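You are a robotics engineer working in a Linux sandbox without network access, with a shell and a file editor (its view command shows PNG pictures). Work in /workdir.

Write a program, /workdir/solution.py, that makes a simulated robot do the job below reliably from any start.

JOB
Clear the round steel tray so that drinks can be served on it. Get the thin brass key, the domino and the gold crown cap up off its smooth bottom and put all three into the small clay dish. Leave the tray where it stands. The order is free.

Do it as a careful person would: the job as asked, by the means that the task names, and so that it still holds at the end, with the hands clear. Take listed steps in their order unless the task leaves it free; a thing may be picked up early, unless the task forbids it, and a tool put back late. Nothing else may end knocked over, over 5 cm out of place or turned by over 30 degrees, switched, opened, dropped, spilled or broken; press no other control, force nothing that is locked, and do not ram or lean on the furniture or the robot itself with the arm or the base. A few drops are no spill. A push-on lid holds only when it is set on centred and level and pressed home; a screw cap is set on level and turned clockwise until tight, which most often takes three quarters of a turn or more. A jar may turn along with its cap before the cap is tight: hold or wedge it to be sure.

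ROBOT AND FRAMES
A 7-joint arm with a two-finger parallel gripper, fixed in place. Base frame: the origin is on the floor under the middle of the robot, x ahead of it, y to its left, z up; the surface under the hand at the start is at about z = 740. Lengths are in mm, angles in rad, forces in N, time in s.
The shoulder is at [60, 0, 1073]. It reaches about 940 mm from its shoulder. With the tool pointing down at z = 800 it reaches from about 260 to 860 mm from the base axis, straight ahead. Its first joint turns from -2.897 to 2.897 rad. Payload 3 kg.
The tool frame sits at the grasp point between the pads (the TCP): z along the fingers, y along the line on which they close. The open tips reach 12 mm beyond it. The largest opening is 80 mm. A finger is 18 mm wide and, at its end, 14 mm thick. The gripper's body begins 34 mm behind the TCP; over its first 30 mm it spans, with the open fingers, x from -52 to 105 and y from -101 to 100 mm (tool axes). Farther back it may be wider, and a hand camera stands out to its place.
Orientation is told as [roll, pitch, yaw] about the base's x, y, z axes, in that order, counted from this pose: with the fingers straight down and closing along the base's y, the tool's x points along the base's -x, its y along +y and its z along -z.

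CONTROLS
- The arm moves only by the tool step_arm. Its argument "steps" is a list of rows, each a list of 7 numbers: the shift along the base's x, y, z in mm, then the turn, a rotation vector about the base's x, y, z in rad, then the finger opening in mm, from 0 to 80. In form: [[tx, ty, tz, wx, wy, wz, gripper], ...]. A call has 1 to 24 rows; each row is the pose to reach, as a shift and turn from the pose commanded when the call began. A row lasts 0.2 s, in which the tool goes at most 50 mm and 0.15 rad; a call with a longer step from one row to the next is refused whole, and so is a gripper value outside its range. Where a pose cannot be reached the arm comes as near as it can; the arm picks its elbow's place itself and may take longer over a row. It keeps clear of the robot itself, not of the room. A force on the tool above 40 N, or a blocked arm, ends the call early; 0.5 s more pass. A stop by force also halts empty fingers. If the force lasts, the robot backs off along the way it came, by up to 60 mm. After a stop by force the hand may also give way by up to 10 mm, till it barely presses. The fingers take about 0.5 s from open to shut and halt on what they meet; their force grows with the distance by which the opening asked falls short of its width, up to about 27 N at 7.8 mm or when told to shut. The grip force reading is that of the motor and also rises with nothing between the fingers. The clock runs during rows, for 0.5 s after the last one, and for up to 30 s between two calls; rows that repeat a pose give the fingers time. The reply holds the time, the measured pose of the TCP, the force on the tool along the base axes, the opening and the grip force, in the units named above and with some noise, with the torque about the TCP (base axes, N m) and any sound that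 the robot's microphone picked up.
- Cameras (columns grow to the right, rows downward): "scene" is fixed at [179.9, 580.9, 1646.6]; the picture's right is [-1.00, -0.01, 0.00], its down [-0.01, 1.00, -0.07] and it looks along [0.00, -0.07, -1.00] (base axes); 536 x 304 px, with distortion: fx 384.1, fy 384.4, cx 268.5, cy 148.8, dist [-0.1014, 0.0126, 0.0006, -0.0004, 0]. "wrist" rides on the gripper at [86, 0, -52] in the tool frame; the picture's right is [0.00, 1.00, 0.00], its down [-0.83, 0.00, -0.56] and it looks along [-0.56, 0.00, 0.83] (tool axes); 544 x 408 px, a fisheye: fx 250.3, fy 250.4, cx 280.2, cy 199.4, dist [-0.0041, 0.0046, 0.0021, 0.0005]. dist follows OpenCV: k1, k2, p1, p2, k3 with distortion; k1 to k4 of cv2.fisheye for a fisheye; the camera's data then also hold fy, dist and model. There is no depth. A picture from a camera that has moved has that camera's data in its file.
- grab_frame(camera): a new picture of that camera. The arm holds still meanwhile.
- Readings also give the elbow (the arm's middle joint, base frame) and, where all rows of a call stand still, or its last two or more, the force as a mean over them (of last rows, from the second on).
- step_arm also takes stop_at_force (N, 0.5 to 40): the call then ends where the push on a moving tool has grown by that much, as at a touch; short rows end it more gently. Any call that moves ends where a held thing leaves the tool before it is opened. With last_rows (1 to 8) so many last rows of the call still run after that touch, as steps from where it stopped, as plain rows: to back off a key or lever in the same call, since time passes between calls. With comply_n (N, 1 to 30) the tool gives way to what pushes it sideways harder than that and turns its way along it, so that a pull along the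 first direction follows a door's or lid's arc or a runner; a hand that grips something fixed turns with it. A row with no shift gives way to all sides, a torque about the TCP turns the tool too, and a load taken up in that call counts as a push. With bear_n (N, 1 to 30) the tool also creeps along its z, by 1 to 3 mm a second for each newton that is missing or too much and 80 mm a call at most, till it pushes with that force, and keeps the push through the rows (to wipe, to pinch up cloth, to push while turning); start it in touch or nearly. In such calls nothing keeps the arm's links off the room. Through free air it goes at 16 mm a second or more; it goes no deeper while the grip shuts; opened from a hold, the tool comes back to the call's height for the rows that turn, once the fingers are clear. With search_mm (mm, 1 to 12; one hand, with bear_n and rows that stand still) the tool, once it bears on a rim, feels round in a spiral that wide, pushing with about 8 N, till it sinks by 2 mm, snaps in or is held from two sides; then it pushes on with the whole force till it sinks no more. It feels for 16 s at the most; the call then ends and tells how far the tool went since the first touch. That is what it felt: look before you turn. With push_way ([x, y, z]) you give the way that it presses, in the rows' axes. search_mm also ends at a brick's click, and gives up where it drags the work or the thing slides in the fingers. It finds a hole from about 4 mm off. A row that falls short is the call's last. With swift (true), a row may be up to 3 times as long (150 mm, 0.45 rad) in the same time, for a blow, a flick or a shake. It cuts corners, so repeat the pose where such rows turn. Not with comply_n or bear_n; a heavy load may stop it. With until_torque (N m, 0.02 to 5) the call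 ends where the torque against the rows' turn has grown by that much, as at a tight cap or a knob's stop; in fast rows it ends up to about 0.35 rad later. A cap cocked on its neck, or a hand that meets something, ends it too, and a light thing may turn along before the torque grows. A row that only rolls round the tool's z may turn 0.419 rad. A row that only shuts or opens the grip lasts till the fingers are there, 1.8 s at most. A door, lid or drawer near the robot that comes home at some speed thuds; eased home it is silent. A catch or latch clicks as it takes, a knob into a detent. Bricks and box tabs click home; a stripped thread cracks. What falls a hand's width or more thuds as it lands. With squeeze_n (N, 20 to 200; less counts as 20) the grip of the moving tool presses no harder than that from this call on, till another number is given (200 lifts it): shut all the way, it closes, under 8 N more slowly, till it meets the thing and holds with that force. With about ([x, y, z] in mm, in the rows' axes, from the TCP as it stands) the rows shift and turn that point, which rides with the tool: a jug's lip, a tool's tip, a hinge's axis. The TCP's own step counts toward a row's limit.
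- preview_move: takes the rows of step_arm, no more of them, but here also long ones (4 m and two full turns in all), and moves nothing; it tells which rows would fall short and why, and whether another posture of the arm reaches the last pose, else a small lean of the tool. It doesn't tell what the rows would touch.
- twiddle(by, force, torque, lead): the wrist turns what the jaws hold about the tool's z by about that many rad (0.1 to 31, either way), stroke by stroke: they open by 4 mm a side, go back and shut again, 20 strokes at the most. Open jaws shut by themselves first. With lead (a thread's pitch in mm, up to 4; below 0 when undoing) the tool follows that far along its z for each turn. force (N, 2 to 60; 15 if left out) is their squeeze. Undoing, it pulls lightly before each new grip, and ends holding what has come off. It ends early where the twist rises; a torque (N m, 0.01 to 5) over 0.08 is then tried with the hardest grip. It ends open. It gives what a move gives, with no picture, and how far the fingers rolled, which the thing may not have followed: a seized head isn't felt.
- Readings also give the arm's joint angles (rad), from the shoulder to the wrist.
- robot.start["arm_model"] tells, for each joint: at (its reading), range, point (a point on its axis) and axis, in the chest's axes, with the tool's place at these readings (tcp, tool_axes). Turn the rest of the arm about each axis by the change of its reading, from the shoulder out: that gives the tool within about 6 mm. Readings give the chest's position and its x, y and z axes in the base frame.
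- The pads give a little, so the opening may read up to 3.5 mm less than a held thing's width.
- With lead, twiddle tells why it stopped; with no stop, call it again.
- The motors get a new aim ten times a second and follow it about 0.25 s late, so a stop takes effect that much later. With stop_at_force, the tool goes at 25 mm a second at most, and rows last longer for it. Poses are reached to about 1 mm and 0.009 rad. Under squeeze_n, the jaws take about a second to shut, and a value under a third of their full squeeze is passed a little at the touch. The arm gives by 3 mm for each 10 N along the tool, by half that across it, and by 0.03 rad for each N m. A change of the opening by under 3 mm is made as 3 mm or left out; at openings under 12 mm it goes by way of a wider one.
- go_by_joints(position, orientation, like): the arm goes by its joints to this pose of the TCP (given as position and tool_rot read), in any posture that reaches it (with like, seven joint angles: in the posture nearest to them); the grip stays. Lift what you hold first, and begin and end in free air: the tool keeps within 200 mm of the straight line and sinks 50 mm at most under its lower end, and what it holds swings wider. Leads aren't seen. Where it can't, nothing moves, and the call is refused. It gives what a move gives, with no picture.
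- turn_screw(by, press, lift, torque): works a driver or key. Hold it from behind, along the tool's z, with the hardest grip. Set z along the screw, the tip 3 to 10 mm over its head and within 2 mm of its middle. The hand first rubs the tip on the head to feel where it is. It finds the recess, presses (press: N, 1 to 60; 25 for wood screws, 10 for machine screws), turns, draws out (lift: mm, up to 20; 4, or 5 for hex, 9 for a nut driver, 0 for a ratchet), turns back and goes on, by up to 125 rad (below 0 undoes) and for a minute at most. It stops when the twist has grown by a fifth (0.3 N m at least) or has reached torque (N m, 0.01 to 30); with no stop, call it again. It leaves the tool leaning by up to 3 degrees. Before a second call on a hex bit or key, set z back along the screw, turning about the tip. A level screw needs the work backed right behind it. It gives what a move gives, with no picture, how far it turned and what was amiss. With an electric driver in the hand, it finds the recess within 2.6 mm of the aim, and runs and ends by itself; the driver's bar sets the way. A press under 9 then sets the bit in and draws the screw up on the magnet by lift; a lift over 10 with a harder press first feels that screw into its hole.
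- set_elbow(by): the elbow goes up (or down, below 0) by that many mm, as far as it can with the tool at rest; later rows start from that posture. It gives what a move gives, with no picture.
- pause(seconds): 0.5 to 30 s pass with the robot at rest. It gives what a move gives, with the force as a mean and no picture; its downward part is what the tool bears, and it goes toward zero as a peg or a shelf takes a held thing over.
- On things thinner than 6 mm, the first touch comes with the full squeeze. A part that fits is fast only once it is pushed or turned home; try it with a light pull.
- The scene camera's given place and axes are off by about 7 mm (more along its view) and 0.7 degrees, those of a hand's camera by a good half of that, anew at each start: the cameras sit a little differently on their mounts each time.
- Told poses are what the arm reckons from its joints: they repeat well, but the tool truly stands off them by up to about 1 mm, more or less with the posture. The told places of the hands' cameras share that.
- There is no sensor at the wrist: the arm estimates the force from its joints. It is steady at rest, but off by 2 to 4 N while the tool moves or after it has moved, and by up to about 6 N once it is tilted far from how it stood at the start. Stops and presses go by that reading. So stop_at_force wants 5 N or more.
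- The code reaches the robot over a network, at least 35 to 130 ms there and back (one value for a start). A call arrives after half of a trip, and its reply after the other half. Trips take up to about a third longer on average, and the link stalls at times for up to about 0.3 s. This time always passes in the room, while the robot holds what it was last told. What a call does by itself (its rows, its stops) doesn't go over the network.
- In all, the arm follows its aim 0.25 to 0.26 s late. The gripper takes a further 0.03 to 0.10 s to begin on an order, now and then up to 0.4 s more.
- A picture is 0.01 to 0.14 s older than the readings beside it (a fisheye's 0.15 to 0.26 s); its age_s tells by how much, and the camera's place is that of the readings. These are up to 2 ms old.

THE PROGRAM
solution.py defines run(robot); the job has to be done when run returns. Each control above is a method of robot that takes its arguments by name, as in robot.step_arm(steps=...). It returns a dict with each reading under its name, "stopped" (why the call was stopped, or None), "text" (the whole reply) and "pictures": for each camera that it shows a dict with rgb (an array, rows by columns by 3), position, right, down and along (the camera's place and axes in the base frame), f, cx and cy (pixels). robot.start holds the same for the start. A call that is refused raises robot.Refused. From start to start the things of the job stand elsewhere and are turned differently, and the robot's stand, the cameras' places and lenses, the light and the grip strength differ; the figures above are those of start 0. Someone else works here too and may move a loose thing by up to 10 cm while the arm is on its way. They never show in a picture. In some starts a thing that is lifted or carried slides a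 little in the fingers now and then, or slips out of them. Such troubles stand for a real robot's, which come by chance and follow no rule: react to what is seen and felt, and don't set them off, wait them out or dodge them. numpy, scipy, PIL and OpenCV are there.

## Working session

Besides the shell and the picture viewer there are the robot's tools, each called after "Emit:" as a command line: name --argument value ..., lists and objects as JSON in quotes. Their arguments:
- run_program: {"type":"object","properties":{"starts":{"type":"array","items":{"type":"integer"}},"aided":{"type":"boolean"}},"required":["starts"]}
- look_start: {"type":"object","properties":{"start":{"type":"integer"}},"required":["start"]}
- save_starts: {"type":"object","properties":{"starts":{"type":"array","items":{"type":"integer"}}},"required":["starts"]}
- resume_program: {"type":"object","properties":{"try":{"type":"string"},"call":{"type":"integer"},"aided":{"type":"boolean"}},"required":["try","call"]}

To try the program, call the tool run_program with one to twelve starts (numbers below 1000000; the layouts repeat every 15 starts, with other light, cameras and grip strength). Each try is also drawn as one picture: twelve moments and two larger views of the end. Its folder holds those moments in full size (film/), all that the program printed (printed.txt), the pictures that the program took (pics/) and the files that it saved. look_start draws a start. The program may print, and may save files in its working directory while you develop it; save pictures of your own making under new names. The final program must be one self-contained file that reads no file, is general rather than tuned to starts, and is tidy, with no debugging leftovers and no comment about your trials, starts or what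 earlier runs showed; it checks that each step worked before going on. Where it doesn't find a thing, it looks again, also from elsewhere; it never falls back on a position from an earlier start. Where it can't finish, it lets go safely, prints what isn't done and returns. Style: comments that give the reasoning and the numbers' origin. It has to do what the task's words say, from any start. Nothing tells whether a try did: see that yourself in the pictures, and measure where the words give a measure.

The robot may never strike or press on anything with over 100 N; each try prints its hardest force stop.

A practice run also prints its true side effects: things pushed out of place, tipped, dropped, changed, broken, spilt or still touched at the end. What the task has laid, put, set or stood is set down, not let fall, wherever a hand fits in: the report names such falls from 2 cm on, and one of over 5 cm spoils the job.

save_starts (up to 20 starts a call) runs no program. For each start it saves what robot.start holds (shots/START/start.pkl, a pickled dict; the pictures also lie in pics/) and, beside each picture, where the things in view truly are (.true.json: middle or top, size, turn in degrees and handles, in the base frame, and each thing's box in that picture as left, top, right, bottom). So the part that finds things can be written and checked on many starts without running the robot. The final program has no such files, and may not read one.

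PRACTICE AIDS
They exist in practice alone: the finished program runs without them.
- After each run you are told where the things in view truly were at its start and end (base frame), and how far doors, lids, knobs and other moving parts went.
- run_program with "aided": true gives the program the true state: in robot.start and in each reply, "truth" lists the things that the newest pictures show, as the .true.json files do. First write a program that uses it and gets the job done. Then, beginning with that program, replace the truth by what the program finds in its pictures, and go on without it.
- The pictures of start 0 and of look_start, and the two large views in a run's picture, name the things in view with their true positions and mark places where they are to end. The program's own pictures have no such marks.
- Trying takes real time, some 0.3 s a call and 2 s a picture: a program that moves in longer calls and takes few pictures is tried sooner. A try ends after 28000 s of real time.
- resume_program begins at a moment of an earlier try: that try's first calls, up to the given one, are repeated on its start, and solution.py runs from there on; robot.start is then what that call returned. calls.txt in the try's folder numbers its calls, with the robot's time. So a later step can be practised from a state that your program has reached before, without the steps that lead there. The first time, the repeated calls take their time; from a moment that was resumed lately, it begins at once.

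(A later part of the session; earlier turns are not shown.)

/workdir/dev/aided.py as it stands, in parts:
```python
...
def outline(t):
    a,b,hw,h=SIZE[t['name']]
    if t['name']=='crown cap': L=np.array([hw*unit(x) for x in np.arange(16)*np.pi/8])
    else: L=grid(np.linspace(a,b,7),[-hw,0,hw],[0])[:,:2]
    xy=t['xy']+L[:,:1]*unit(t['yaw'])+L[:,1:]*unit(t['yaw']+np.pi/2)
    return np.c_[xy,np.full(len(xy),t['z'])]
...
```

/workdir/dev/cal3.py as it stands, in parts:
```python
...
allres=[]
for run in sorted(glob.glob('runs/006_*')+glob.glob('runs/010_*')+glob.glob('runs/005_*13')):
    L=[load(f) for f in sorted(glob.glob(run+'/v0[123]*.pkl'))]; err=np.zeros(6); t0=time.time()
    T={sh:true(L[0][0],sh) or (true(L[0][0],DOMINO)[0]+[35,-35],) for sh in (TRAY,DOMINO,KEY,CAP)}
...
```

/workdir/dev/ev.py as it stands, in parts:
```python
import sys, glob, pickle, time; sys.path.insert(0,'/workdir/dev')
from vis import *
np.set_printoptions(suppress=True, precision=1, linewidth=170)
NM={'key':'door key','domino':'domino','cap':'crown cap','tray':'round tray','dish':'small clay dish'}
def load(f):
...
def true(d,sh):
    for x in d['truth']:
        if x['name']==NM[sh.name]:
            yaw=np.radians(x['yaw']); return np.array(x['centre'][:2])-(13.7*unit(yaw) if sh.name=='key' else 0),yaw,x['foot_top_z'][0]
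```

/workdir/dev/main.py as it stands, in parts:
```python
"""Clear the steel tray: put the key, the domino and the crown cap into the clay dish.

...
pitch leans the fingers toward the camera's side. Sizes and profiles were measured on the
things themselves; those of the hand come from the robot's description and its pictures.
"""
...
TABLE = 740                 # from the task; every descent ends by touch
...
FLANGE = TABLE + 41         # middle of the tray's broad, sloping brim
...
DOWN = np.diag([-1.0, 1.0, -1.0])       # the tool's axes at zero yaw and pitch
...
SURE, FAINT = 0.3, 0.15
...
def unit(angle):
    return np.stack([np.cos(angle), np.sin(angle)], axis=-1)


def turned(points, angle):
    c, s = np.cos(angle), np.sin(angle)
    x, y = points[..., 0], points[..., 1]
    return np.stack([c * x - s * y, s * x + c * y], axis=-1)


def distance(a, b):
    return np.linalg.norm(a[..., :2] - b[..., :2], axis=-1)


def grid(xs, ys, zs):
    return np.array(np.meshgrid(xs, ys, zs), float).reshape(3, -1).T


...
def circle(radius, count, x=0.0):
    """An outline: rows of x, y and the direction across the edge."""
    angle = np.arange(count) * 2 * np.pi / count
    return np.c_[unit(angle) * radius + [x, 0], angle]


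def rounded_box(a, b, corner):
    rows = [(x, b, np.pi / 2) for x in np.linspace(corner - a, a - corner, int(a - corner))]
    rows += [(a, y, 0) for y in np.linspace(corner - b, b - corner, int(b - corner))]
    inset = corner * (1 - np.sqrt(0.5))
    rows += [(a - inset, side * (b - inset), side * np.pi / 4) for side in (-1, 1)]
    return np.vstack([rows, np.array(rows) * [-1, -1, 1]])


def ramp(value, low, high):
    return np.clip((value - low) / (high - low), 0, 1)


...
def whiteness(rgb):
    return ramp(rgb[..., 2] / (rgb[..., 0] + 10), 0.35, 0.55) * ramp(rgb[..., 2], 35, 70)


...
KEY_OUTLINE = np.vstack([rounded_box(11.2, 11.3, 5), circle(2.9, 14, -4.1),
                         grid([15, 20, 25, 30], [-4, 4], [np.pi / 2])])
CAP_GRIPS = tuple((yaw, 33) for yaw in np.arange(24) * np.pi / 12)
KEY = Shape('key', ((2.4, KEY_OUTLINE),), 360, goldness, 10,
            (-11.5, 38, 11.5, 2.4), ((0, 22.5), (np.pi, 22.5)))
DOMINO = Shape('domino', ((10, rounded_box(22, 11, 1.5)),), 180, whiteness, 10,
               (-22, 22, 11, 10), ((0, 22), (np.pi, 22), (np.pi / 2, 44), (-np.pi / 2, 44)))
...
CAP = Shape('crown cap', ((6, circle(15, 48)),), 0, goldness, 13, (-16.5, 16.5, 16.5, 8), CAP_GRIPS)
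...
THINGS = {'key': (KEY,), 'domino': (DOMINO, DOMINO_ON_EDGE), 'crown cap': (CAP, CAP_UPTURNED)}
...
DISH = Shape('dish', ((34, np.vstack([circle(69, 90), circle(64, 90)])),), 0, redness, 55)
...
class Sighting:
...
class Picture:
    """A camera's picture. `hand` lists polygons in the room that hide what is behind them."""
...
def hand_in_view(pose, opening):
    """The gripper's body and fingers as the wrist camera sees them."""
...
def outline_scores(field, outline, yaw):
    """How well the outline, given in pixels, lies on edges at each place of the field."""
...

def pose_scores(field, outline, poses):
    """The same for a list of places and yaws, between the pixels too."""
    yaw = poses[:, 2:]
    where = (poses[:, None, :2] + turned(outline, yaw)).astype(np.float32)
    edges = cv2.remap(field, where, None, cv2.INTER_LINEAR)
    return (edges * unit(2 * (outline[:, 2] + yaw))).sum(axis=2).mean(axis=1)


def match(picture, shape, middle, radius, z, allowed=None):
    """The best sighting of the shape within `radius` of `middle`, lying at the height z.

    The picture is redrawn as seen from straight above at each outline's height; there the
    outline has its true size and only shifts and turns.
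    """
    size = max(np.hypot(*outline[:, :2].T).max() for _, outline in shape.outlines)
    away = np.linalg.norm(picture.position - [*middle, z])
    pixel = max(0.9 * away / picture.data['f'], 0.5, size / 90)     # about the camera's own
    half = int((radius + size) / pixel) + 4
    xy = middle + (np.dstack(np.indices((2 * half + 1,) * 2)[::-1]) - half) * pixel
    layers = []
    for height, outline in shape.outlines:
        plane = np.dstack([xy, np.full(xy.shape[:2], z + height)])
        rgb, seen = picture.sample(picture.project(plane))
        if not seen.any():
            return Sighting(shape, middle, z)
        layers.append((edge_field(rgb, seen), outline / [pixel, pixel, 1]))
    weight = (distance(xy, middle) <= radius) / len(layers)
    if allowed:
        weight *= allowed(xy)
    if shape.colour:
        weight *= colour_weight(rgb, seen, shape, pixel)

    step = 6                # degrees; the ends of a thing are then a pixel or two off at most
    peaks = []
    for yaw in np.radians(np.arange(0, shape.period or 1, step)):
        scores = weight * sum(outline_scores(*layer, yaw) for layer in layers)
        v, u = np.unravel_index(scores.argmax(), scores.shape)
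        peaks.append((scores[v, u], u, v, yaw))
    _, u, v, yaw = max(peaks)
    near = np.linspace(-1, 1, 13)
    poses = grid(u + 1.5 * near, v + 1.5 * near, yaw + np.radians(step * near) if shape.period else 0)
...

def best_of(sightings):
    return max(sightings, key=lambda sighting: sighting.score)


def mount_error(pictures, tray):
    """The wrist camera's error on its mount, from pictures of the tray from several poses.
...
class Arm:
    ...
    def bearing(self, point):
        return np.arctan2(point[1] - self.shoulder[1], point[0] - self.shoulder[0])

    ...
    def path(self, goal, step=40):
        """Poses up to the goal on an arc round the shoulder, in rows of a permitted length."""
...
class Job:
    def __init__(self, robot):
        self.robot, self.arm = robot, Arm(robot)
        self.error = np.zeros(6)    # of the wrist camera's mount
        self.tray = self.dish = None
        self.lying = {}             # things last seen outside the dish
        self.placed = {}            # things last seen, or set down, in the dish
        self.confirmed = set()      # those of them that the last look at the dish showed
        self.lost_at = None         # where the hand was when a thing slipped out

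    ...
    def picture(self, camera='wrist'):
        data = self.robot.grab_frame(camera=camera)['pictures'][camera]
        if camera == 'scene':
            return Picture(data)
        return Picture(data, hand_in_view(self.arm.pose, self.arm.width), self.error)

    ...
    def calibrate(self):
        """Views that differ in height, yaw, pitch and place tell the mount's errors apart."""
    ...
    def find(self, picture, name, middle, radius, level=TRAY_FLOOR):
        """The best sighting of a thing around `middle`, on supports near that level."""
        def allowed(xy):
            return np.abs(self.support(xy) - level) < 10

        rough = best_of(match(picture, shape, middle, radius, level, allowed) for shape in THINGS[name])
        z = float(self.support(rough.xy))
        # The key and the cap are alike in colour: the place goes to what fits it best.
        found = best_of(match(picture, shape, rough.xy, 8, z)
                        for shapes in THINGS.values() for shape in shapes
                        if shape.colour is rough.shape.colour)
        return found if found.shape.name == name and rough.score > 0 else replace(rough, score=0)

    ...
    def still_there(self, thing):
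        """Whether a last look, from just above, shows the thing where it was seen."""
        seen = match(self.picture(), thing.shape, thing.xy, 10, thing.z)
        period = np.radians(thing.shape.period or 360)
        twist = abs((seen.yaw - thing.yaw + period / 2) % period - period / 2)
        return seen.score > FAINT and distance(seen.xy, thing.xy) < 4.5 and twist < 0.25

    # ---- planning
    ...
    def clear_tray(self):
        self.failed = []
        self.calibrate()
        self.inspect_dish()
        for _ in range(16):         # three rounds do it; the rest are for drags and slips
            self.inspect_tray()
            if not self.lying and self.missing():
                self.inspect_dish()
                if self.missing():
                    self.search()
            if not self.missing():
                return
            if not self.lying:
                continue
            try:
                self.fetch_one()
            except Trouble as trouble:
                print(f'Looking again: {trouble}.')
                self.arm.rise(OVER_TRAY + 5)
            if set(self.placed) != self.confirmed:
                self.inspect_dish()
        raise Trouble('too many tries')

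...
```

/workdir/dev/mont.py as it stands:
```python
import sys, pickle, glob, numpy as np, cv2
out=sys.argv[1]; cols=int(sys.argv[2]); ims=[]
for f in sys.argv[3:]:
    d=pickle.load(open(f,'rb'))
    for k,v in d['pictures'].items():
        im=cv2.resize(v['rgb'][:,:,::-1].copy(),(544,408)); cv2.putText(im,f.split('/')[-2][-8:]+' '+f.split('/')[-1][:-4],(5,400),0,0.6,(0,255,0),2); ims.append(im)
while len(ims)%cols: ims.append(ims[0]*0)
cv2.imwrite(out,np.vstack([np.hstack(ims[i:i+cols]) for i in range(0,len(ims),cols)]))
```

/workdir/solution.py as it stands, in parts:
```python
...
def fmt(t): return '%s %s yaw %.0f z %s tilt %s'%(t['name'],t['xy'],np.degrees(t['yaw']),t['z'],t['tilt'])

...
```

```bash
cd /workdir; cat > dev/t_main.py <<'EOF'
import sys, glob, pickle, time; sys.path.insert(0,'/workdir/dev')
from main import *
np.set_printoptions(suppress=True, precision=1, linewidth=200)
NM={'key':'door key','domino':'domino','crown cap':'crown cap','tray':'round tray','dish':'small clay dish'}
def load(f,err=np.zeros(6)):
    d=pickle.load(open(f,'rb')); cam,p=list(d['pictures'].items())[0]
    if cam!='wrist': return d,Picture(p)
    pitch,_,yaw=Rotation.from_matrix(d['R']@DOWN).as_euler('yxz')
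    return d,Picture(p,hand_in_view(np.r_[d['p'],yaw,pitch],d['width']),err)
def true(d,name):
    for x in d['truth']:
        if x['name']==NM[name]:
            yaw=np.radians(x['yaw']); return np.array(x['centre'][:2])-(13.7*unit(yaw) if name=='key' else 0),yaw,x['foot_top_z'][0],x['tilt']
class J(Job):
    def __init__(s): s.lying={}; s.placed={}; s.confirmed=set()
if __name__=='__main__':
  for run in sorted(glob.glob('runs/006_*')+glob.glob('runs/005_*13')):
    L=[load(f) for f in sorted(glob.glob(run+'/v0[123]*.pkl'))]
    tray=(true(L[0][0],'tray') or (true(L[0][0],'domino')[0]+[35,-35],))[0]; t0=time.time()
    err=mount_error([p for _,p in L],tray+[12,-12]); print(run,err[:3],np.degrees(err[3:]),'%.1f'%(time.time()-t0))
    j=J(); j.tray=tray
    for f in sorted(glob.glob(run+'/v*.pkl')):
        tag=f.split('_')[-1][:-4]; d,p=load(f,err); o=[]
        if true(d,'dish'): j.dish=true(d,'dish')[0]
        elif not hasattr(j,'dish'): j.dish=np.zeros(2)
        if tag in('dish','indish'):
            s=match(p,DISH,j.dish+20,130,TABLE); o.append('DISH %.2f/%.1f'%(s.score,distance(s.xy,j.dish)))
        if tag in ('mid','empty','indish'):
            c,r=(j.dish,52) if tag=='indish' else (j.tray,100)
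            for n in THINGS:
                t=true(d,n); s=j.find(p,n,c,r); there=t is not None and distance(t[0],c)<r
                o.append('%s%s %.2f%s'%('+' if there else '-',n[:3],s.score,'/%.1f%s'%(distance(s.xy,t[0]),'' if s.shape is THINGS[n][0] else '*') if there else ''))
                if tag!='indish': o.append('(fl %.2f)'%j.find(p,n,c,149,FLANGE).score)
        if tag=='pre':
            for n in THINGS:
                t=true(d,n)
                if t is not None and distance(t[0],d['p'])<12:
                    s=match(p,THINGS[n][0],t[0],10,t[2]); o.append('%s %.2f/%.1f yaw %.0f'%(n[:3],s.score,distance(s.xy,t[0]),np.degrees(s.yaw-t[1])))
        if o: print('  ',f.split('/')[-1][:-4],*o)
EOF
time python3 dev/t_main.py
```

```text
runs/005_start13 [-3.6  5.8  3.9] [-0.6 -0.4  0.2] 1.9
   v03_mid +key 0.59/1.3 (fl 0.14) +dom 0.65/0.3 (fl 0.31) +cro 0.46/0.3 (fl 0.17)
   v04_pre dom 0.56/1.1 yaw 0
   v06_dish DISH 0.37/3.4
   v07_indish DISH 0.54/2.9 -key 0.00 +dom 0.27/1.5 -cro 0.00
   v08_mid +key 0.57/1.3 (fl 0.20) -dom 0.34 (fl 0.33) +cro 0.50/1.9 (fl 0.22)
   v10_pre cro 0.46/4.4 yaw -46
   v12_dish DISH 0.30/3.0
   v13_indish DISH 0.56/3.3 -key 0.00 +dom 0.47/1.5 +cro 0.57/1.8
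   v14_mid +key 0.58/1.3 (fl 0.19) -dom 0.33 (fl 0.32) -cro 0.00 (fl 0.24)
   v15_pre key 0.56/1.6 yaw 2
   v17_indish DISH 0.60/3.6 -key 0.00 +dom 0.24/13.6 +cro 0.55/2.5
   v20_mid +key 0.56/1.5 (fl 0.19) -dom 0.28 (fl 0.32) -cro 0.00 (fl 0.21)
   v21_pre key 0.57/1.7 yaw 2
   v23_indish DISH 0.60/2.6 -key 0.00 +dom 0.32/2.2 +cro 0.56/0.5
   v26_mid +key 0.56/2.1 (fl 0.21) -dom 0.31 (fl 0.33) -cro 0.00 (fl 0.22)
   v27_pre key 0.57/1.1 yaw 2
   v29_indish DISH 0.58/3.4 -key 0.00 +dom 0.23/2.3 +cro 0.52/2.0
   v32_mid +key 0.56/2.9 (fl 0.20) -dom 0.33 (fl 0.34) -cro 0.00 (fl 0.21)
   v33_pre key 0.57/1.0 yaw 2
   v35_indish DISH 0.59/2.9 -key 0.00 +dom 0.17/12.9 +cro 0.56/2.0
   v38_mid +key 0.56/1.6 (fl 0.21) -dom 0.28 (fl 0.33) -cro 0.00 (fl 0.24)
   v39_pre key 0.55/1.5 yaw 2
   v41_indish DISH 0.59/3.1 -key 0.00 +dom 0.26/1.5 +cro 0.56/1.9
   v44_empty +key 0.57/2.0 (fl 0.18) -dom 0.28 (fl 0.32) -cro 0.00 (fl 0.19)
runs/006_start10 [1.  3.4 4.5] [-0.2  0.1 -0. ] 1.5
   v03_mid +key 0.58/1.2 (fl 0.16) +dom 0.67/0.3 (fl 0.00) +cro 0.54/1.0 (fl 0.17)
   v04_pre dom 0.55/1.3 yaw 0
   v06_dish DISH 0.40/3.2
   v07_indish DISH 0.54/2.7 -key 0.00 +dom 0.63/0.5 -cro 0.00
   v08_mid +key 0.56/0.6 (fl 0.16) -dom 0.22 (fl 0.30) +cro 0.51/1.0 (fl 0.22)
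   v09_pre cro 0.39/2.3 yaw -45
   v11_indish DISH 0.61/2.0 -key 0.00 +dom 0.61/0.8 -cro 0.00
   v14_mid +key 0.57/0.9 (fl 0.11) -dom 0.19 (fl 0.44) +cro 0.53/1.1 (fl 0.22)
runs/006_start16 [ 1.1 -0.1 -3.6] [0.4 0.  0. ] 1.7
   v03_mid +key 0.58/1.4 (fl 0.00) +dom 0.63/0.7 (fl 0.00) +cro 0.69/1.1 (fl 0.00)
   v04_pre dom 0.47/0.8 yaw 0
   v06_dish DISH 0.33/0.3
   v07_indish DISH 0.63/1.1 -key 0.00 +dom 0.55/0.2 -cro 0.00
   v08_mid +key 0.57/1.1 (fl 0.00) -dom 0.33 (fl 0.30) +cro 0.59/0.6 (fl 0.00)
   v09_pre cro 0.37/4.6 yaw -45
   v11_dish DISH 0.39/0.7
   v12_indish DISH 0.64/1.4 -key 0.00 +dom 0.55/0.7 +cro 0.50/0.8
   v13_mid +key 0.56/0.8 (fl 0.00) -dom 0.32 (fl 0.30) -cro 0.00 (fl 0.00)
   v14_pre key 0.49/0.6 yaw 1
   v16_dish DISH 0.41/1.3
   v17_indish DISH 0.60/1.9 +key 0.44/1.0 +dom 0.51/0.5 +cro 0.28/2.2
   v18_empty -key 0.11 (fl 0.00) -dom 0.34 (fl 0.30) -cro 0.00 (fl 0.00)
runs/006_start17 [ 0.8  4.  12.8] [-0.3  0.1 -0.1] 1.3
   v03_mid +key 0.60/1.1 (fl 0.15) +dom 0.65/0.9 (fl 0.48) +cro 0.56/0.5 (fl 0.16)
   v04_pre dom 0.56/1.0 yaw 0
   v06_dish DISH 0.31/3.1
   v07_indish DISH 0.59/3.0 -key 0.00 +dom 0.67/2.0 -cro 0.00
   v08_mid +key 0.57/0.8 (fl 0.15) -dom 0.29 (fl 0.40) +cro 0.48/2.0 (fl 0.20)
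   v09_pre cro 0.38/2.8 yaw -45
   v11_dish DISH 0.36/3.1
   v12_indish DISH 0.62/3.3 -key 0.12 +dom 0.51/1.1 +cro 0.13/6.5*
   v13_mid +key 0.58/0.4 (fl 0.15) -dom 0.20 (fl 0.45) -cro 0.00 (fl 0.19)
   v14_pre key 0.52/1.0 yaw 0
   v16_dish DISH 0.34/2.7
   v17_indish DISH 0.59/2.7 +key 0.00/1.1 +dom 0.51/0.9 +cro 0.36/2.2*
   v18_empty -key 0.19 (fl 0.13) -dom 0.25 (fl 0.41) -cro 0.00 (fl 0.17)
runs/006_start19 [ 0.8  1.4 -8. ] [-0.  -0.1  0. ] 1.3
   v03_mid +key 0.60/1.5 (fl 0.14) +dom 0.61/0.5 (fl 0.29) +cro 0.64/0.3 (fl 0.16)
   v04_pre dom 0.51/0.6 yaw -1
   v06_dish DISH 0.37/2.9
   v07_indish DISH 0.60/2.4 -key 0.00 +dom 0.59/0.8 -cro 0.00
   v08_mid +key 0.60/1.4 (fl 0.14) -dom 0.30 (fl 0.27) +cro 0.59/0.6 (fl 0.15)
   v09_pre cro 0.37/2.9 yaw -45
   v11_dish DISH 0.36/2.9
   v12_indish DISH 0.63/2.5 -key 0.00 +dom 0.59/0.8 +cro 0.47/1.3*
   v13_mid +key 0.60/1.1 (fl 0.13) -dom 0.33 (fl 0.27) -cro 0.00 (fl 0.18)
   v14_pre key 0.51/1.7 yaw 0
   v16_dish DISH 0.37/2.9
   v17_indish DISH 0.60/2.2 +key 0.32/1.5 +dom 0.40/0.2 +cro 0.42/2.6
   v18_empty -key 0.19 (fl 0.14) -dom 0.30 (fl 0.27) -cro 0.00 (fl 0.00)
runs/006_start21 [-0.1 -3.1  1.5] [ 0.3 -0.2  0.1] 1.2
   v03_mid +key 0.59/1.0 (fl 0.05) +dom 0.67/3.1 (fl 0.38) +cro 0.62/3.0 (fl 0.00)
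   v04_pre dom 0.59/3.4 yaw 0
   v06_dish DISH 0.34/2.6
   v07_indish DISH 0.62/2.1 -key 0.00 +dom 0.59/3.8 -cro 0.00
   v08_mid +key 0.58/1.9 (fl 0.04) -dom 0.29 (fl 0.26) +cro 0.62/3.9 (fl 0.00)
   v09_pre cro 0.40/3.3 yaw -45
   v11_dish DISH 0.34/1.5
   v12_indish DISH 0.62/1.8 -key 0.00 +dom 0.60/3.3 +cro 0.50/2.7*
   v13_mid +key 0.60/1.2 (fl 0.03) -dom 0.28 (fl 0.28) -cro 0.00 (fl 0.00)
   v14_pre key 0.52/1.9 yaw 0
   v16_dish DISH 0.36/2.1
   v17_indish DISH 0.63/2.3 +key 0.43/3.8 +dom 0.41/3.3 +cro 0.42/5.5
   v18_empty -key 0.16 (fl 0.03) -dom 0.30 (fl 0.28) -cro 0.00 (fl 0.00)
runs/006_start26 [0.  0.3 2.6] [-0.1 -0.1  0. ] 1.3
   v03_mid +key 0.55/1.2 (fl 0.09) +dom 0.68/0.8 (fl 0.35) +cro 0.62/0.1 (fl 0.00)
   v04_pre dom 0.58/1.2 yaw 0
   v06_dish DISH 0.41/2.8
   v07_indish DISH 0.60/3.5 -key 0.00 +dom 0.64/1.6 -cro 0.00
   v08_mid +key 0.58/1.4 (fl 0.12) -dom 0.26 (fl 0.25) +cro 0.60/0.6 (fl 0.00)
   v11_pre cro 0.40/2.1 yaw -44
   v13_dish DISH 0.38/4.3
   v14_indish DISH 0.60/3.4 -key 0.00 +dom 0.65/2.0 -cro 0.00
   v17_mid +key 0.49/2.1 (fl 0.14) -dom 0.31 (fl 0.09) -cro 0.00 (fl 0.13)
   v18_pre cro 0.41/2.3 yaw -93
   v20_dish DISH 0.35/1.5
   v21_indish DISH 0.47/3.7 -key 0.00 +dom 0.56/2.5 +cro 0.49/2.2
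   v22_mid +key 0.33/4.0 (fl 0.00) -dom 0.33 (fl 0.18) -cro 0.00 (fl 0.17)
   v23_pre key 0.50/1.7 yaw 0
   v25_dish DISH 0.38/2.5
   v26_indish DISH 0.46/3.4 +key 0.31/3.6 +dom 0.53/2.1 +cro 0.29/1.8
   v27_empty -key 0.00 (fl 0.00) -dom 0.36 (fl 0.17) -cro 0.12 (fl 0.11)
real	4m59.694s
user	4m53.512s
sys	0m3.730s
```

```bash
cd /workdir; python3 dev/mont.py m.png 3 runs/005_start13/v07* runs/005_start13/v13* runs/005_start13/v17* runs/005_start13/v35* runs/006_start17/v12* runs/006_start26/v26* runs/010_start31/v1[16]* runs/010_start34/*close* | head -3; ls runs/010_start3[457]/*close*
```

```text
runs/010_start34/v06_close.pkl
runs/010_start34/v10_close.pkl
runs/010_start34/v14_close.pkl
runs/010_start35/v06_close.pkl
runs/010_start35/v09_close.pkl
runs/010_start35/v12_close.pkl
runs/010_start35/v15_close.pkl
runs/010_start35/v18_close.pkl
runs/010_start35/v22_close.pkl
runs/010_start37/v06_close.pkl
runs/010_start37/v10_close.pkl
runs/010_start37/v14_close.pkl
```

View /workdir/m.png

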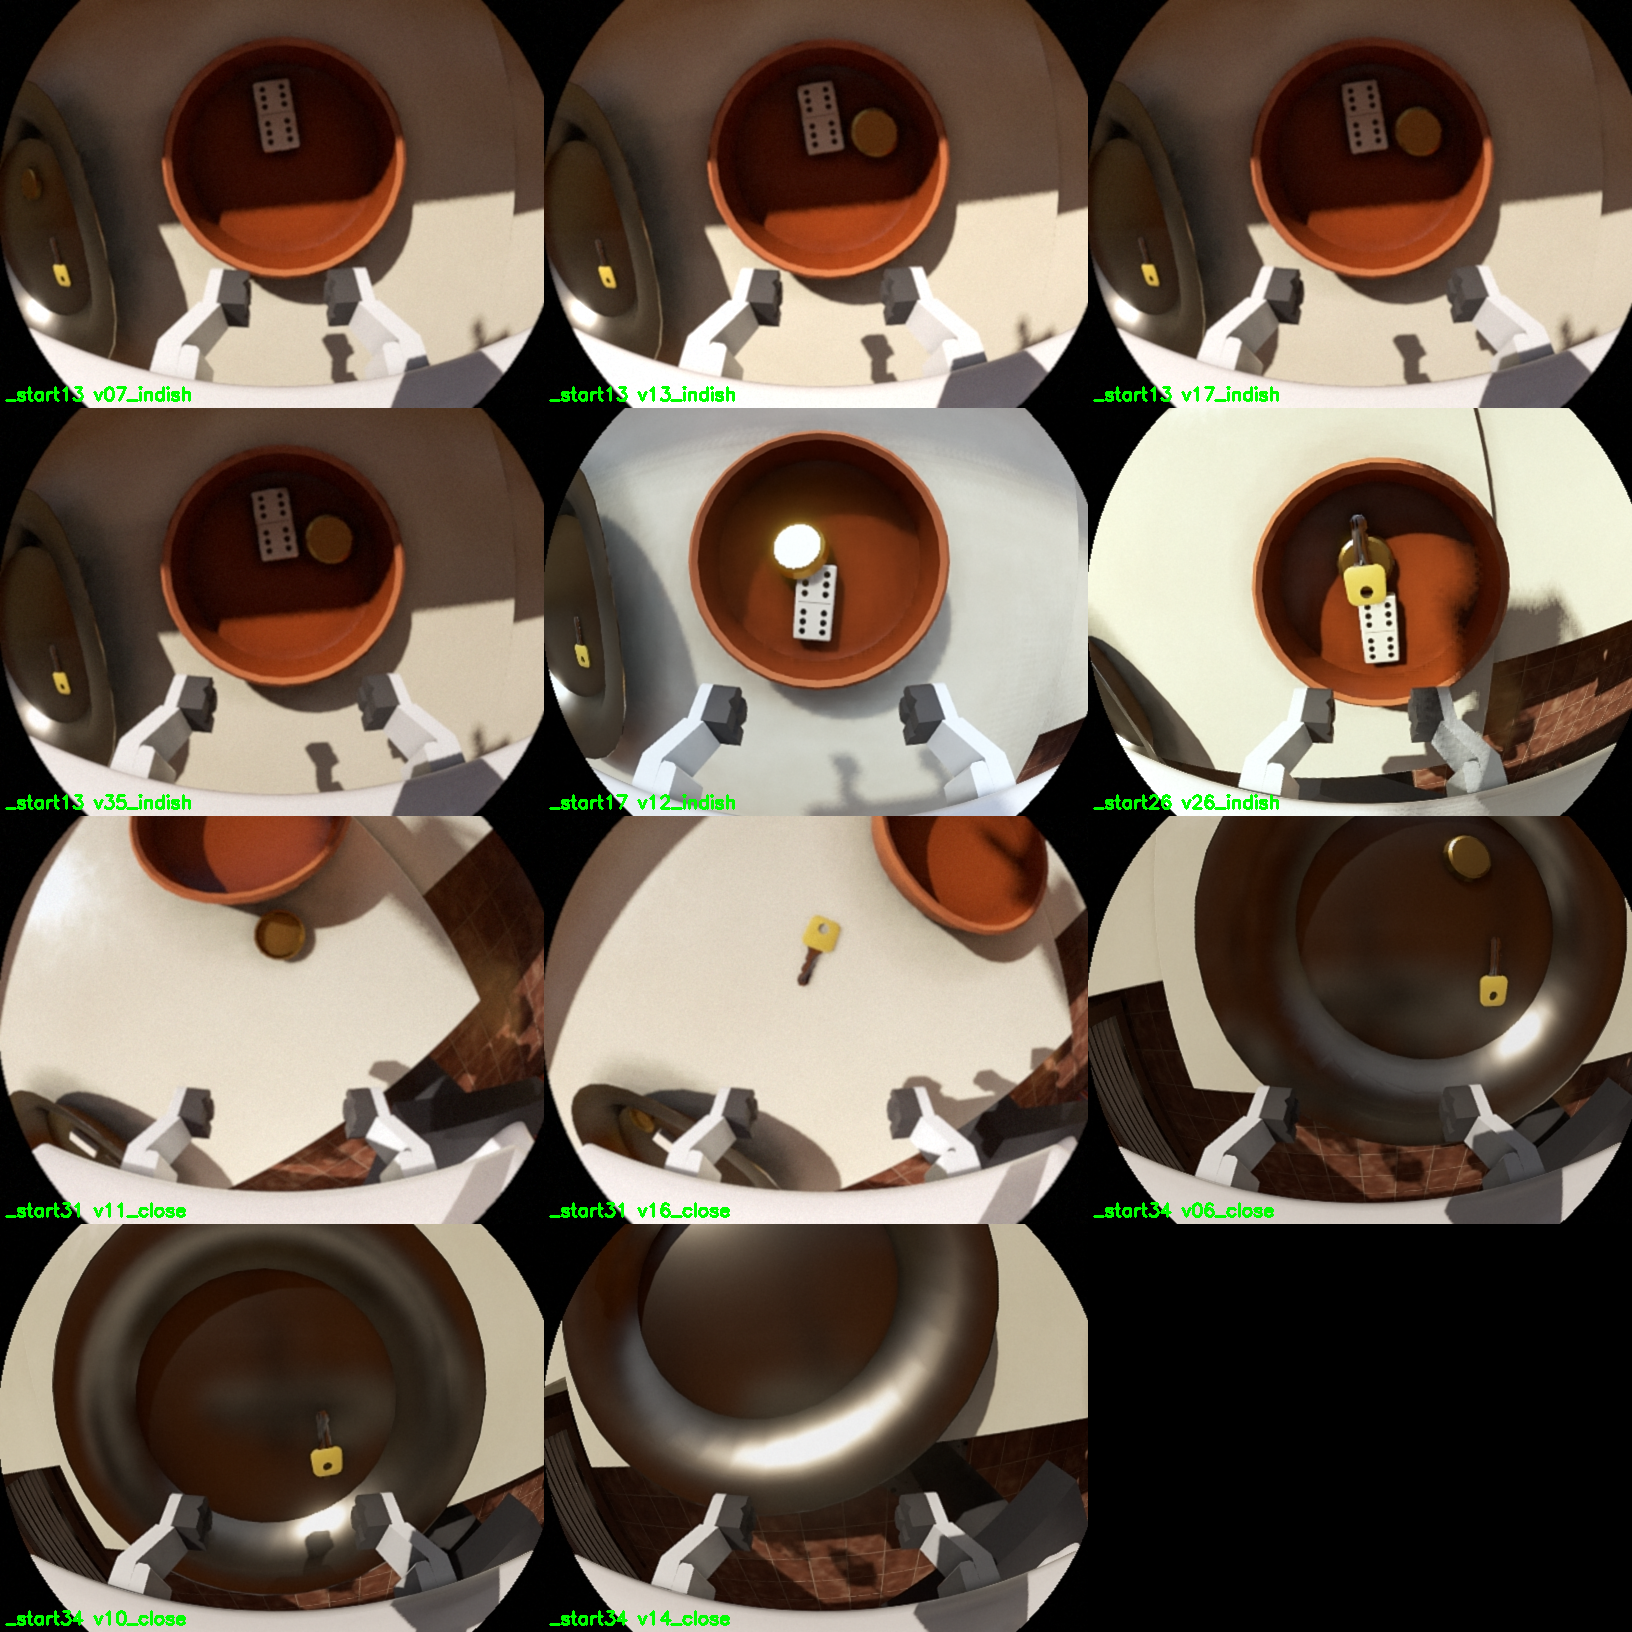

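```bash
cd /workdir; python3 - <<'EOF'
s=open('dev/main.py').read()
def rep(a,b):
    global s
    assert s.count(a)==1,(s.count(a),a); s=s.replace(a,b)
rep("return np.vstack([rows, np.array(rows) * [-1, -1, 1]])","return np.vstack([rows, np.array(rows) * [-1, -1, 1] + [0, 0, np.pi]])")
rep('''"""An outline: rows of x, y and the direction across the edge."""''','''"""An outline: rows of x, y and the direction outward."""''')
rep("grid([15, 20, 25, 30], [-4, 4], [np.pi / 2])])","*(grid([15, 20, 25, 30], [4 * side], [side * np.pi / 2]) for side in (-1, 1))])")
rep("ramp(rgb[..., 2] / (rgb[..., 0] + 10), 0.35, 0.55) * ramp(rgb[..., 2], 35, 70)","ramp(rgb[..., 2] / (rgb[..., 0] + 10), 0.22, 0.38) * ramp(rgb[..., 2], 15, 35)")
rep('''def pose_scores(field, outline, poses):
    """The same for a list of places and yaws, between the pixels too."""''','''def pose_scores(field, outline, poses, sides):
    """The same for a list of places and yaws, counting so many of the four sides, the weakest."""''')
rep('''    return (edges * unit(2 * (outline[:, 2] + yaw))).sum(axis=2).mean(axis=1)
''','''    fit = (edges * unit(2 * (outline[:, 2] + yaw))).sum(axis=2)
    side = np.round(outline[:, 2] / (np.pi / 2)) % 4
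    return np.sort([fit[:, side == k].mean(axis=1) for k in range(4)], axis=0)[:sides].mean(axis=0)
''')
a=s.index("    step = 6 "); b=s.index("def best_of")
s=s[:a]+'''    # A highlight or a shadow can pass for two sides of a small thing, but not for the others.
    sides = 2 if shape.box else 4
    step = 6                # degrees; the ends of a thing are then a pixel or two off at most
    near = np.linspace(-1, 1, 9)

    def refined(u, v, yaw):
        poses = grid(u + 1.5 * near, v + 1.5 * near, yaw + np.radians(step * near) if shape.period else 0)
        scores = weight[v, u] * sum(pose_scores(*layer, poses, sides) for layer in layers)
        best = poses[scores.argmax()]
        return Sighting(shape, middle + (best[:2] - half) * pixel, z, best[2], scores.max())

    peaks = []
    for yaw in np.radians(np.arange(0, shape.period or 1, step)):
        scores = weight * sum(outline_scores(*layer, yaw) for layer in layers)
        for _ in range(2):
            v, u = map(int, np.unravel_index(scores.argmax(), scores.shape))
            peaks.append((scores[v, u], u, v, yaw))
            cv2.circle(scores, (u, v), int(size / pixel), 0, -1)
    return best_of(refined(*peak[1:]) for peak in sorted(peaks)[-20:])


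'''+s[b:]
rep("pixel = max(0.9 * away / picture.data['f'], 0.5, size / 90)     # about the camera's own","pixel = max(0.9 * away / picture.data['f'], 0.6, size / 90)     # about the camera's own")
rep("    weight = (distance(xy, middle) <= radius) / len(layers)\n","    weight = np.float32(distance(xy, middle) <= radius) / len(layers)\n")
open('dev/main.py','w').write(s)
t=open('dev/t_main.py').read()
t=t.replace("glob.glob('runs/006_*')+glob.glob('runs/005_*13')):","sys.argv[1:]):").replace("if tag!='indish': o.append","if tag=='empty' or f.endswith('v03_mid.pkl'): o.append")
open('dev/t_main.py','w').write(t)
EOF
export OMP_NUM_THREADS=1; (python3 dev/t_main.py runs/005_start13 runs/006_start10 runs/006_start26 > /tmp/o1 2>&1 &  python3 dev/t_main.py runs/006_start1[679] runs/006_start21 > /tmp/o2 2>&1; wait); cat /tmp/o1 /tmp/o2 | grep -v "_dish "
```

```text
runs/005_start13 [-3.5  5.8  3.9] [-0.6 -0.4  0.2] 2.0
   v03_mid +key 0.57/1.4 (fl 0.06) +dom 0.63/0.2 (fl 0.06) +cro 0.43/0.2 (fl 0.00)
   v04_pre dom 0.51/0.8 yaw 0
   v07_indish DISH 0.54/2.8 -key 0.00 +dom 0.61/1.4 -cro 0.00
   v08_mid +key 0.54/1.2 -dom 0.14 +cro 0.42/1.7
   v10_pre cro 0.41/4.9 yaw -46
   v13_indish DISH 0.56/3.2 -key 0.00 +dom 0.59/1.5 +cro 0.51/1.8
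   v14_mid +key 0.54/1.3 -dom 0.18 -cro 0.12
   v15_pre key 0.52/1.8 yaw 2
   v17_indish DISH 0.60/3.5 -key 0.00 +dom 0.60/1.6 +cro 0.51/2.4
   v20_mid +key 0.52/1.5 -dom 0.15 -cro 0.00
   v21_pre key 0.53/1.7 yaw 2
   v23_indish DISH 0.59/2.6 -key 0.00 +dom 0.57/2.2 +cro 0.52/0.9
   v26_mid +key 0.54/2.0 -dom 0.14 -cro 0.00
   v27_pre key 0.52/1.2 yaw 3
   v29_indish DISH 0.58/3.3 -key 0.00 +dom 0.64/2.2 +cro 0.49/2.2
   v32_mid +key 0.54/2.8 -dom 0.15 -cro 0.00
   v33_pre key 0.53/1.2 yaw 2
   v35_indish DISH 0.59/2.7 -key 0.00 +dom 0.59/0.9 +cro 0.49/2.2
   v38_mid +key 0.54/1.7 -dom 0.14 -cro 0.00
   v39_pre key 0.51/1.8 yaw 3
   v41_indish DISH 0.59/3.1 -key 0.00 +dom 0.57/1.5 +cro 0.49/1.8
   v44_empty +key 0.54/1.9 (fl 0.10) -dom 0.15 (fl 0.13) -cro 0.00 (fl 0.00)
runs/006_start10 [1.  3.3 4.5] [-0.2  0.1 -0. ] 1.6
   v03_mid +key 0.56/1.1 (fl 0.12) +dom 0.63/0.3 (fl -0.00) +cro 0.51/1.2 (fl 0.07)
   v04_pre dom 0.36/1.3 yaw 0
   v07_indish DISH 0.54/2.4 -key 0.00 +dom 0.60/0.4 -cro 0.00
   v08_mid +key 0.52/0.3 -dom 0.20 +cro 0.45/1.3
   v09_pre cro 0.32/3.4 yaw -45
   v11_indish DISH 0.61/1.9 -key 0.00 +dom 0.59/1.0 -cro 0.00
   v14_mid +key 0.55/0.8 -dom 0.19 +cro 0.45/1.7
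runs/006_start26 [0.  0.3 2.6] [-0.1 -0.1  0. ] 1.6
   v03_mid +key 0.51/1.3 (fl 0.04) +dom 0.64/0.8 (fl 0.12) +cro 0.59/0.5 (fl 0.00)
   v04_pre dom 0.45/1.3 yaw 0
   v07_indish DISH 0.60/3.5 -key 0.00 +dom 0.60/1.6 -cro 0.00
   v08_mid +key 0.56/1.4 -dom 0.16 +cro 0.56/0.6
   v11_pre cro 0.38/2.4 yaw -44
   v14_indish DISH 0.60/3.3 -key 0.00 +dom 0.62/2.0 -cro 0.00
   v17_mid +key 0.48/2.1 -dom 0.23 -cro 0.00
   v18_pre cro 0.19/1.8 yaw -93
   v21_indish DISH 0.47/3.8 -key 0.00 +dom 0.41/2.5 +cro 0.39/2.6
   v22_mid +key 0.28/3.5 -dom 0.11 -cro 0.00
   v23_pre key 0.47/1.8 yaw 0
   v26_indish DISH 0.46/3.5 +key 0.31/3.9 +dom 0.37/1.8 +cro 0.19/1.4
   v27_empty -key 0.00 (fl 0.02) -dom 0.08 (fl 0.04) -cro 0.05 (fl 0.02)
runs/006_start16 [ 1.1 -0.1 -3.7] [0.4 0.  0. ] 2.2
   v03_mid +key 0.56/1.7 (fl 0.00) +dom 0.58/0.7 (fl 0.09) +cro 0.69/1.1 (fl 0.00)
   v04_pre dom 0.33/0.1 yaw 0
   v07_indish DISH 0.63/0.9 -key 0.00 +dom 0.49/0.4 -cro 0.00
   v08_mid +key 0.55/1.3 -dom 0.20 +cro 0.55/0.9
   v09_pre cro 0.32/3.9 yaw -45
   v12_indish DISH 0.64/1.5 -key 0.00 +dom 0.49/0.7 +cro 0.42/0.5
   v13_mid +key 0.54/1.0 -dom 0.21 -cro 0.00
   v14_pre key 0.44/1.1 yaw 0
   v17_indish DISH 0.60/1.7 +key 0.41/0.8 +dom 0.34/0.7 +cro 0.19/2.7
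   v18_empty -key 0.02 (fl 0.00) -dom 0.08 (fl 0.08) -cro 0.00 (fl 0.00)
runs/006_start17 [ 0.8  4.  12.8] [-0.3  0.1 -0.1] 1.6
   v03_mid +key 0.58/1.1 (fl 0.08) +dom 0.61/0.8 (fl 0.07) +cro 0.54/0.5 (fl 0.00)
   v04_pre dom 0.47/0.8 yaw 0
   v07_indish DISH 0.59/3.0 -key 0.00 +dom 0.64/1.8 -cro 0.00
   v08_mid +key 0.54/0.7 -dom 0.18 +cro 0.45/2.1
   v09_pre cro 0.33/2.4 yaw -45
   v12_indish DISH 0.62/3.1 -key 0.06 +dom 0.34/1.2 +cro 0.06/9.8*
   v13_mid +key 0.57/0.5 -dom 0.18 -cro 0.00
   v14_pre key 0.48/1.2 yaw 0
   v17_indish DISH 0.59/2.7 +key 0.24/1.8 +dom 0.39/0.8 +cro 0.00/2.5*
   v18_empty -key 0.09 (fl 0.05) -dom 0.04 (fl 0.05) -cro 0.08 (fl 0.00)
runs/006_start19 [ 0.9  1.3 -8. ] [-0.  -0.1  0. ] 1.6
   v03_mid +key 0.58/1.5 (fl 0.04) +dom 0.59/0.6 (fl 0.12) +cro 0.62/0.3 (fl 0.00)
   v04_pre dom 0.41/0.6 yaw 0
   v07_indish DISH 0.60/2.4 -key 0.00 +dom 0.55/0.5 -cro 0.00
   v08_mid +key 0.58/1.2 -dom 0.18 +cro 0.54/0.7
   v09_pre cro 0.30/2.3 yaw -45
   v12_indish DISH 0.63/2.4 -key 0.00 +dom 0.55/0.6 +cro 0.45/0.9*
   v13_mid +key 0.59/1.1 -dom 0.19 -cro 0.00
   v14_pre key 0.48/2.0 yaw 0
   v17_indish DISH 0.60/2.1 +key 0.28/0.5 +dom 0.24/0.9 +cro 0.34/2.6
   v18_empty -key 0.06 (fl 0.08) -dom 0.04 (fl 0.07) -cro 0.00 (fl 0.08)
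runs/006_start21 [-0.1 -3.1  1.5] [ 0.3 -0.2  0.1] 1.6
   v03_mid +key 0.56/0.9 (fl 0.03) +dom 0.62/3.1 (fl 0.07) +cro 0.59/2.6 (fl 0.00)
   v04_pre dom 0.46/3.5 yaw 0
   v07_indish DISH 0.62/2.1 -key 0.00 +dom 0.55/3.8 -cro 0.00
   v08_mid +key 0.57/1.9 -dom 0.18 +cro 0.58/3.7
   v09_pre cro 0.34/3.5 yaw -45
   v12_indish DISH 0.62/1.8 -key 0.00 +dom 0.55/3.7 +cro 0.46/2.6*
   v13_mid +key 0.58/1.2 -dom 0.18 -cro 0.00
   v14_pre key 0.49/1.7 yaw -1
   v17_indish DISH 0.63/2.3 +key 0.39/3.5 +dom 0.26/3.5 +cro 0.23/5.8
   v18_empty -key 0.02 (fl 0.02) -dom 0.08 (fl 0.09) -cro 0.00 (fl 0.00)
```

```bash
cd /workdir; python3 - <<'EOF'
s=open('dev/main.py').read()
def rep(a,b):
    global s
    assert s.count(a)==1,(s.count(a),a); s=s.replace(a,b)
rep('''        # The key and the cap are alike in colour: the place goes to what fits it best.
        found = best_of(match(picture, shape, rough.xy, 8, z)
                        for shapes in THINGS.values() for shape in shapes
                        if shape.colour is rough.shape.colour)
''','''        # One thing may pass for another; the place goes to the one that fits it best.
        found = best_of(match(picture, shape, rough.xy, 8, z)
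                        for shapes in THINGS.values() for shape in shapes)
''')
rep('''        return seen.score > FAINT and distance(seen.xy, thing.xy) < 4.5 and twist < 0.25
''','''        # This view is aslant, so it is less exact lengthwise, where the pads forgive more too.
        along, across = np.abs(turned(seen.xy - thing.xy, -self.arm.pose[3]))
        return seen.score > FAINT and along < 7 and across < 3.5 and twist < 0.25
''')
rep("        self.failed = []\n        self.calibrate()","        self.calibrate()")
rep("        self.lost_at = None ","        self.failed = []            # sightings whose handling did not work\n        self.lost_at = None ")
open('dev/main.py','w').write(s)
EOF
cat > dev/wrap.py <<'EOF'


# ---- development logging
import time as _t
np.set_printoptions(suppress=True, precision=1, linewidth=200)
_clock=[0]
def _log(cls,name,fmt):
    old=getattr(cls,name)
    def new(self,*a,**k):
        r=old(self,*a,**k); m=fmt(self,r,*a,**k)
        if m: print('%3.0f'%_clock[0],m)
        return r
    setattr(cls,name,new)
def _s(t): return '%s%s %s %.0f z%.0f s%.2f'%(t.shape.name[:3],'' if t.shape in (KEY,DOMINO,CAP) else '*',t.xy,np.degrees(t.yaw)%360,t.z,t.score)
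def _p(j,p): return '%s turn %.0f pitch %.0f'%(p[:3],np.degrees(p[3]-j.arm.bearing(p)),np.degrees(p[4]))
def _note(self,r,reply):
    _clock[0]=reply['clock']
    if reply.get('stopped') and 'as much as was asked' not in reply['stopped']: return 'STOP %s %s F%s'%(reply['stopped'][:120],self.pose[:3],reply['contact_force'])
    if 'out of reach' in reply.get('text','') or 'heard' in reply.get('text',''): return 'TEXT '+str([l[:160] for l in reply['text'].split('\n') if 'reach' in l or 'heard' in l])
_log(Arm,'note',_note)
_log(Arm,'can_reach',lambda s,r,g,*f: None if r else 'NOREACH %s turn %.0f pitch %.0f'%(g[:3],np.degrees(g[3]-s.bearing(g)),np.degrees(g[4])))
_log(Arm,'touch',lambda s,r,p:'  touch %.1f w %.1f'%(r,s.width))
_log(Job,'calibrate',lambda s,r:'cal %s %s'%(s.error[:3],np.degrees(s.error[3:])))
_log(Job,'inspect_dish',lambda s,r:'dish %s: '%s.dish+'; '.join(_s(t)+('' if n in s.confirmed else ' UNSEEN') for n,t in s.placed.items()))
_log(Job,'inspect_tray',lambda s,r:'tray %s: '%s.tray+'; '.join(_s(t) for t in s.lying.values()))
_log(Job,'search',lambda s,r:'search: '+'; '.join(_s(t) for t in s.lying.values()))
_log(Job,'hover',lambda s,r,pl,t,l:'  %s %s %s cost %.1f'%('grasp' if len(r)>2 else 'drag',t.shape.name[:3],_p(s,r[1]),r[0]))
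_log(Job,'bring_over_dish',lambda s,r,*a:'  place %s rel %s'%(_p(s,r[0]),r[1].xy-s.dish))
EOF
cat dev/main.py dev/wrap.py > solution.py; python3 -c "import solution"
```

```text
(no output)
```

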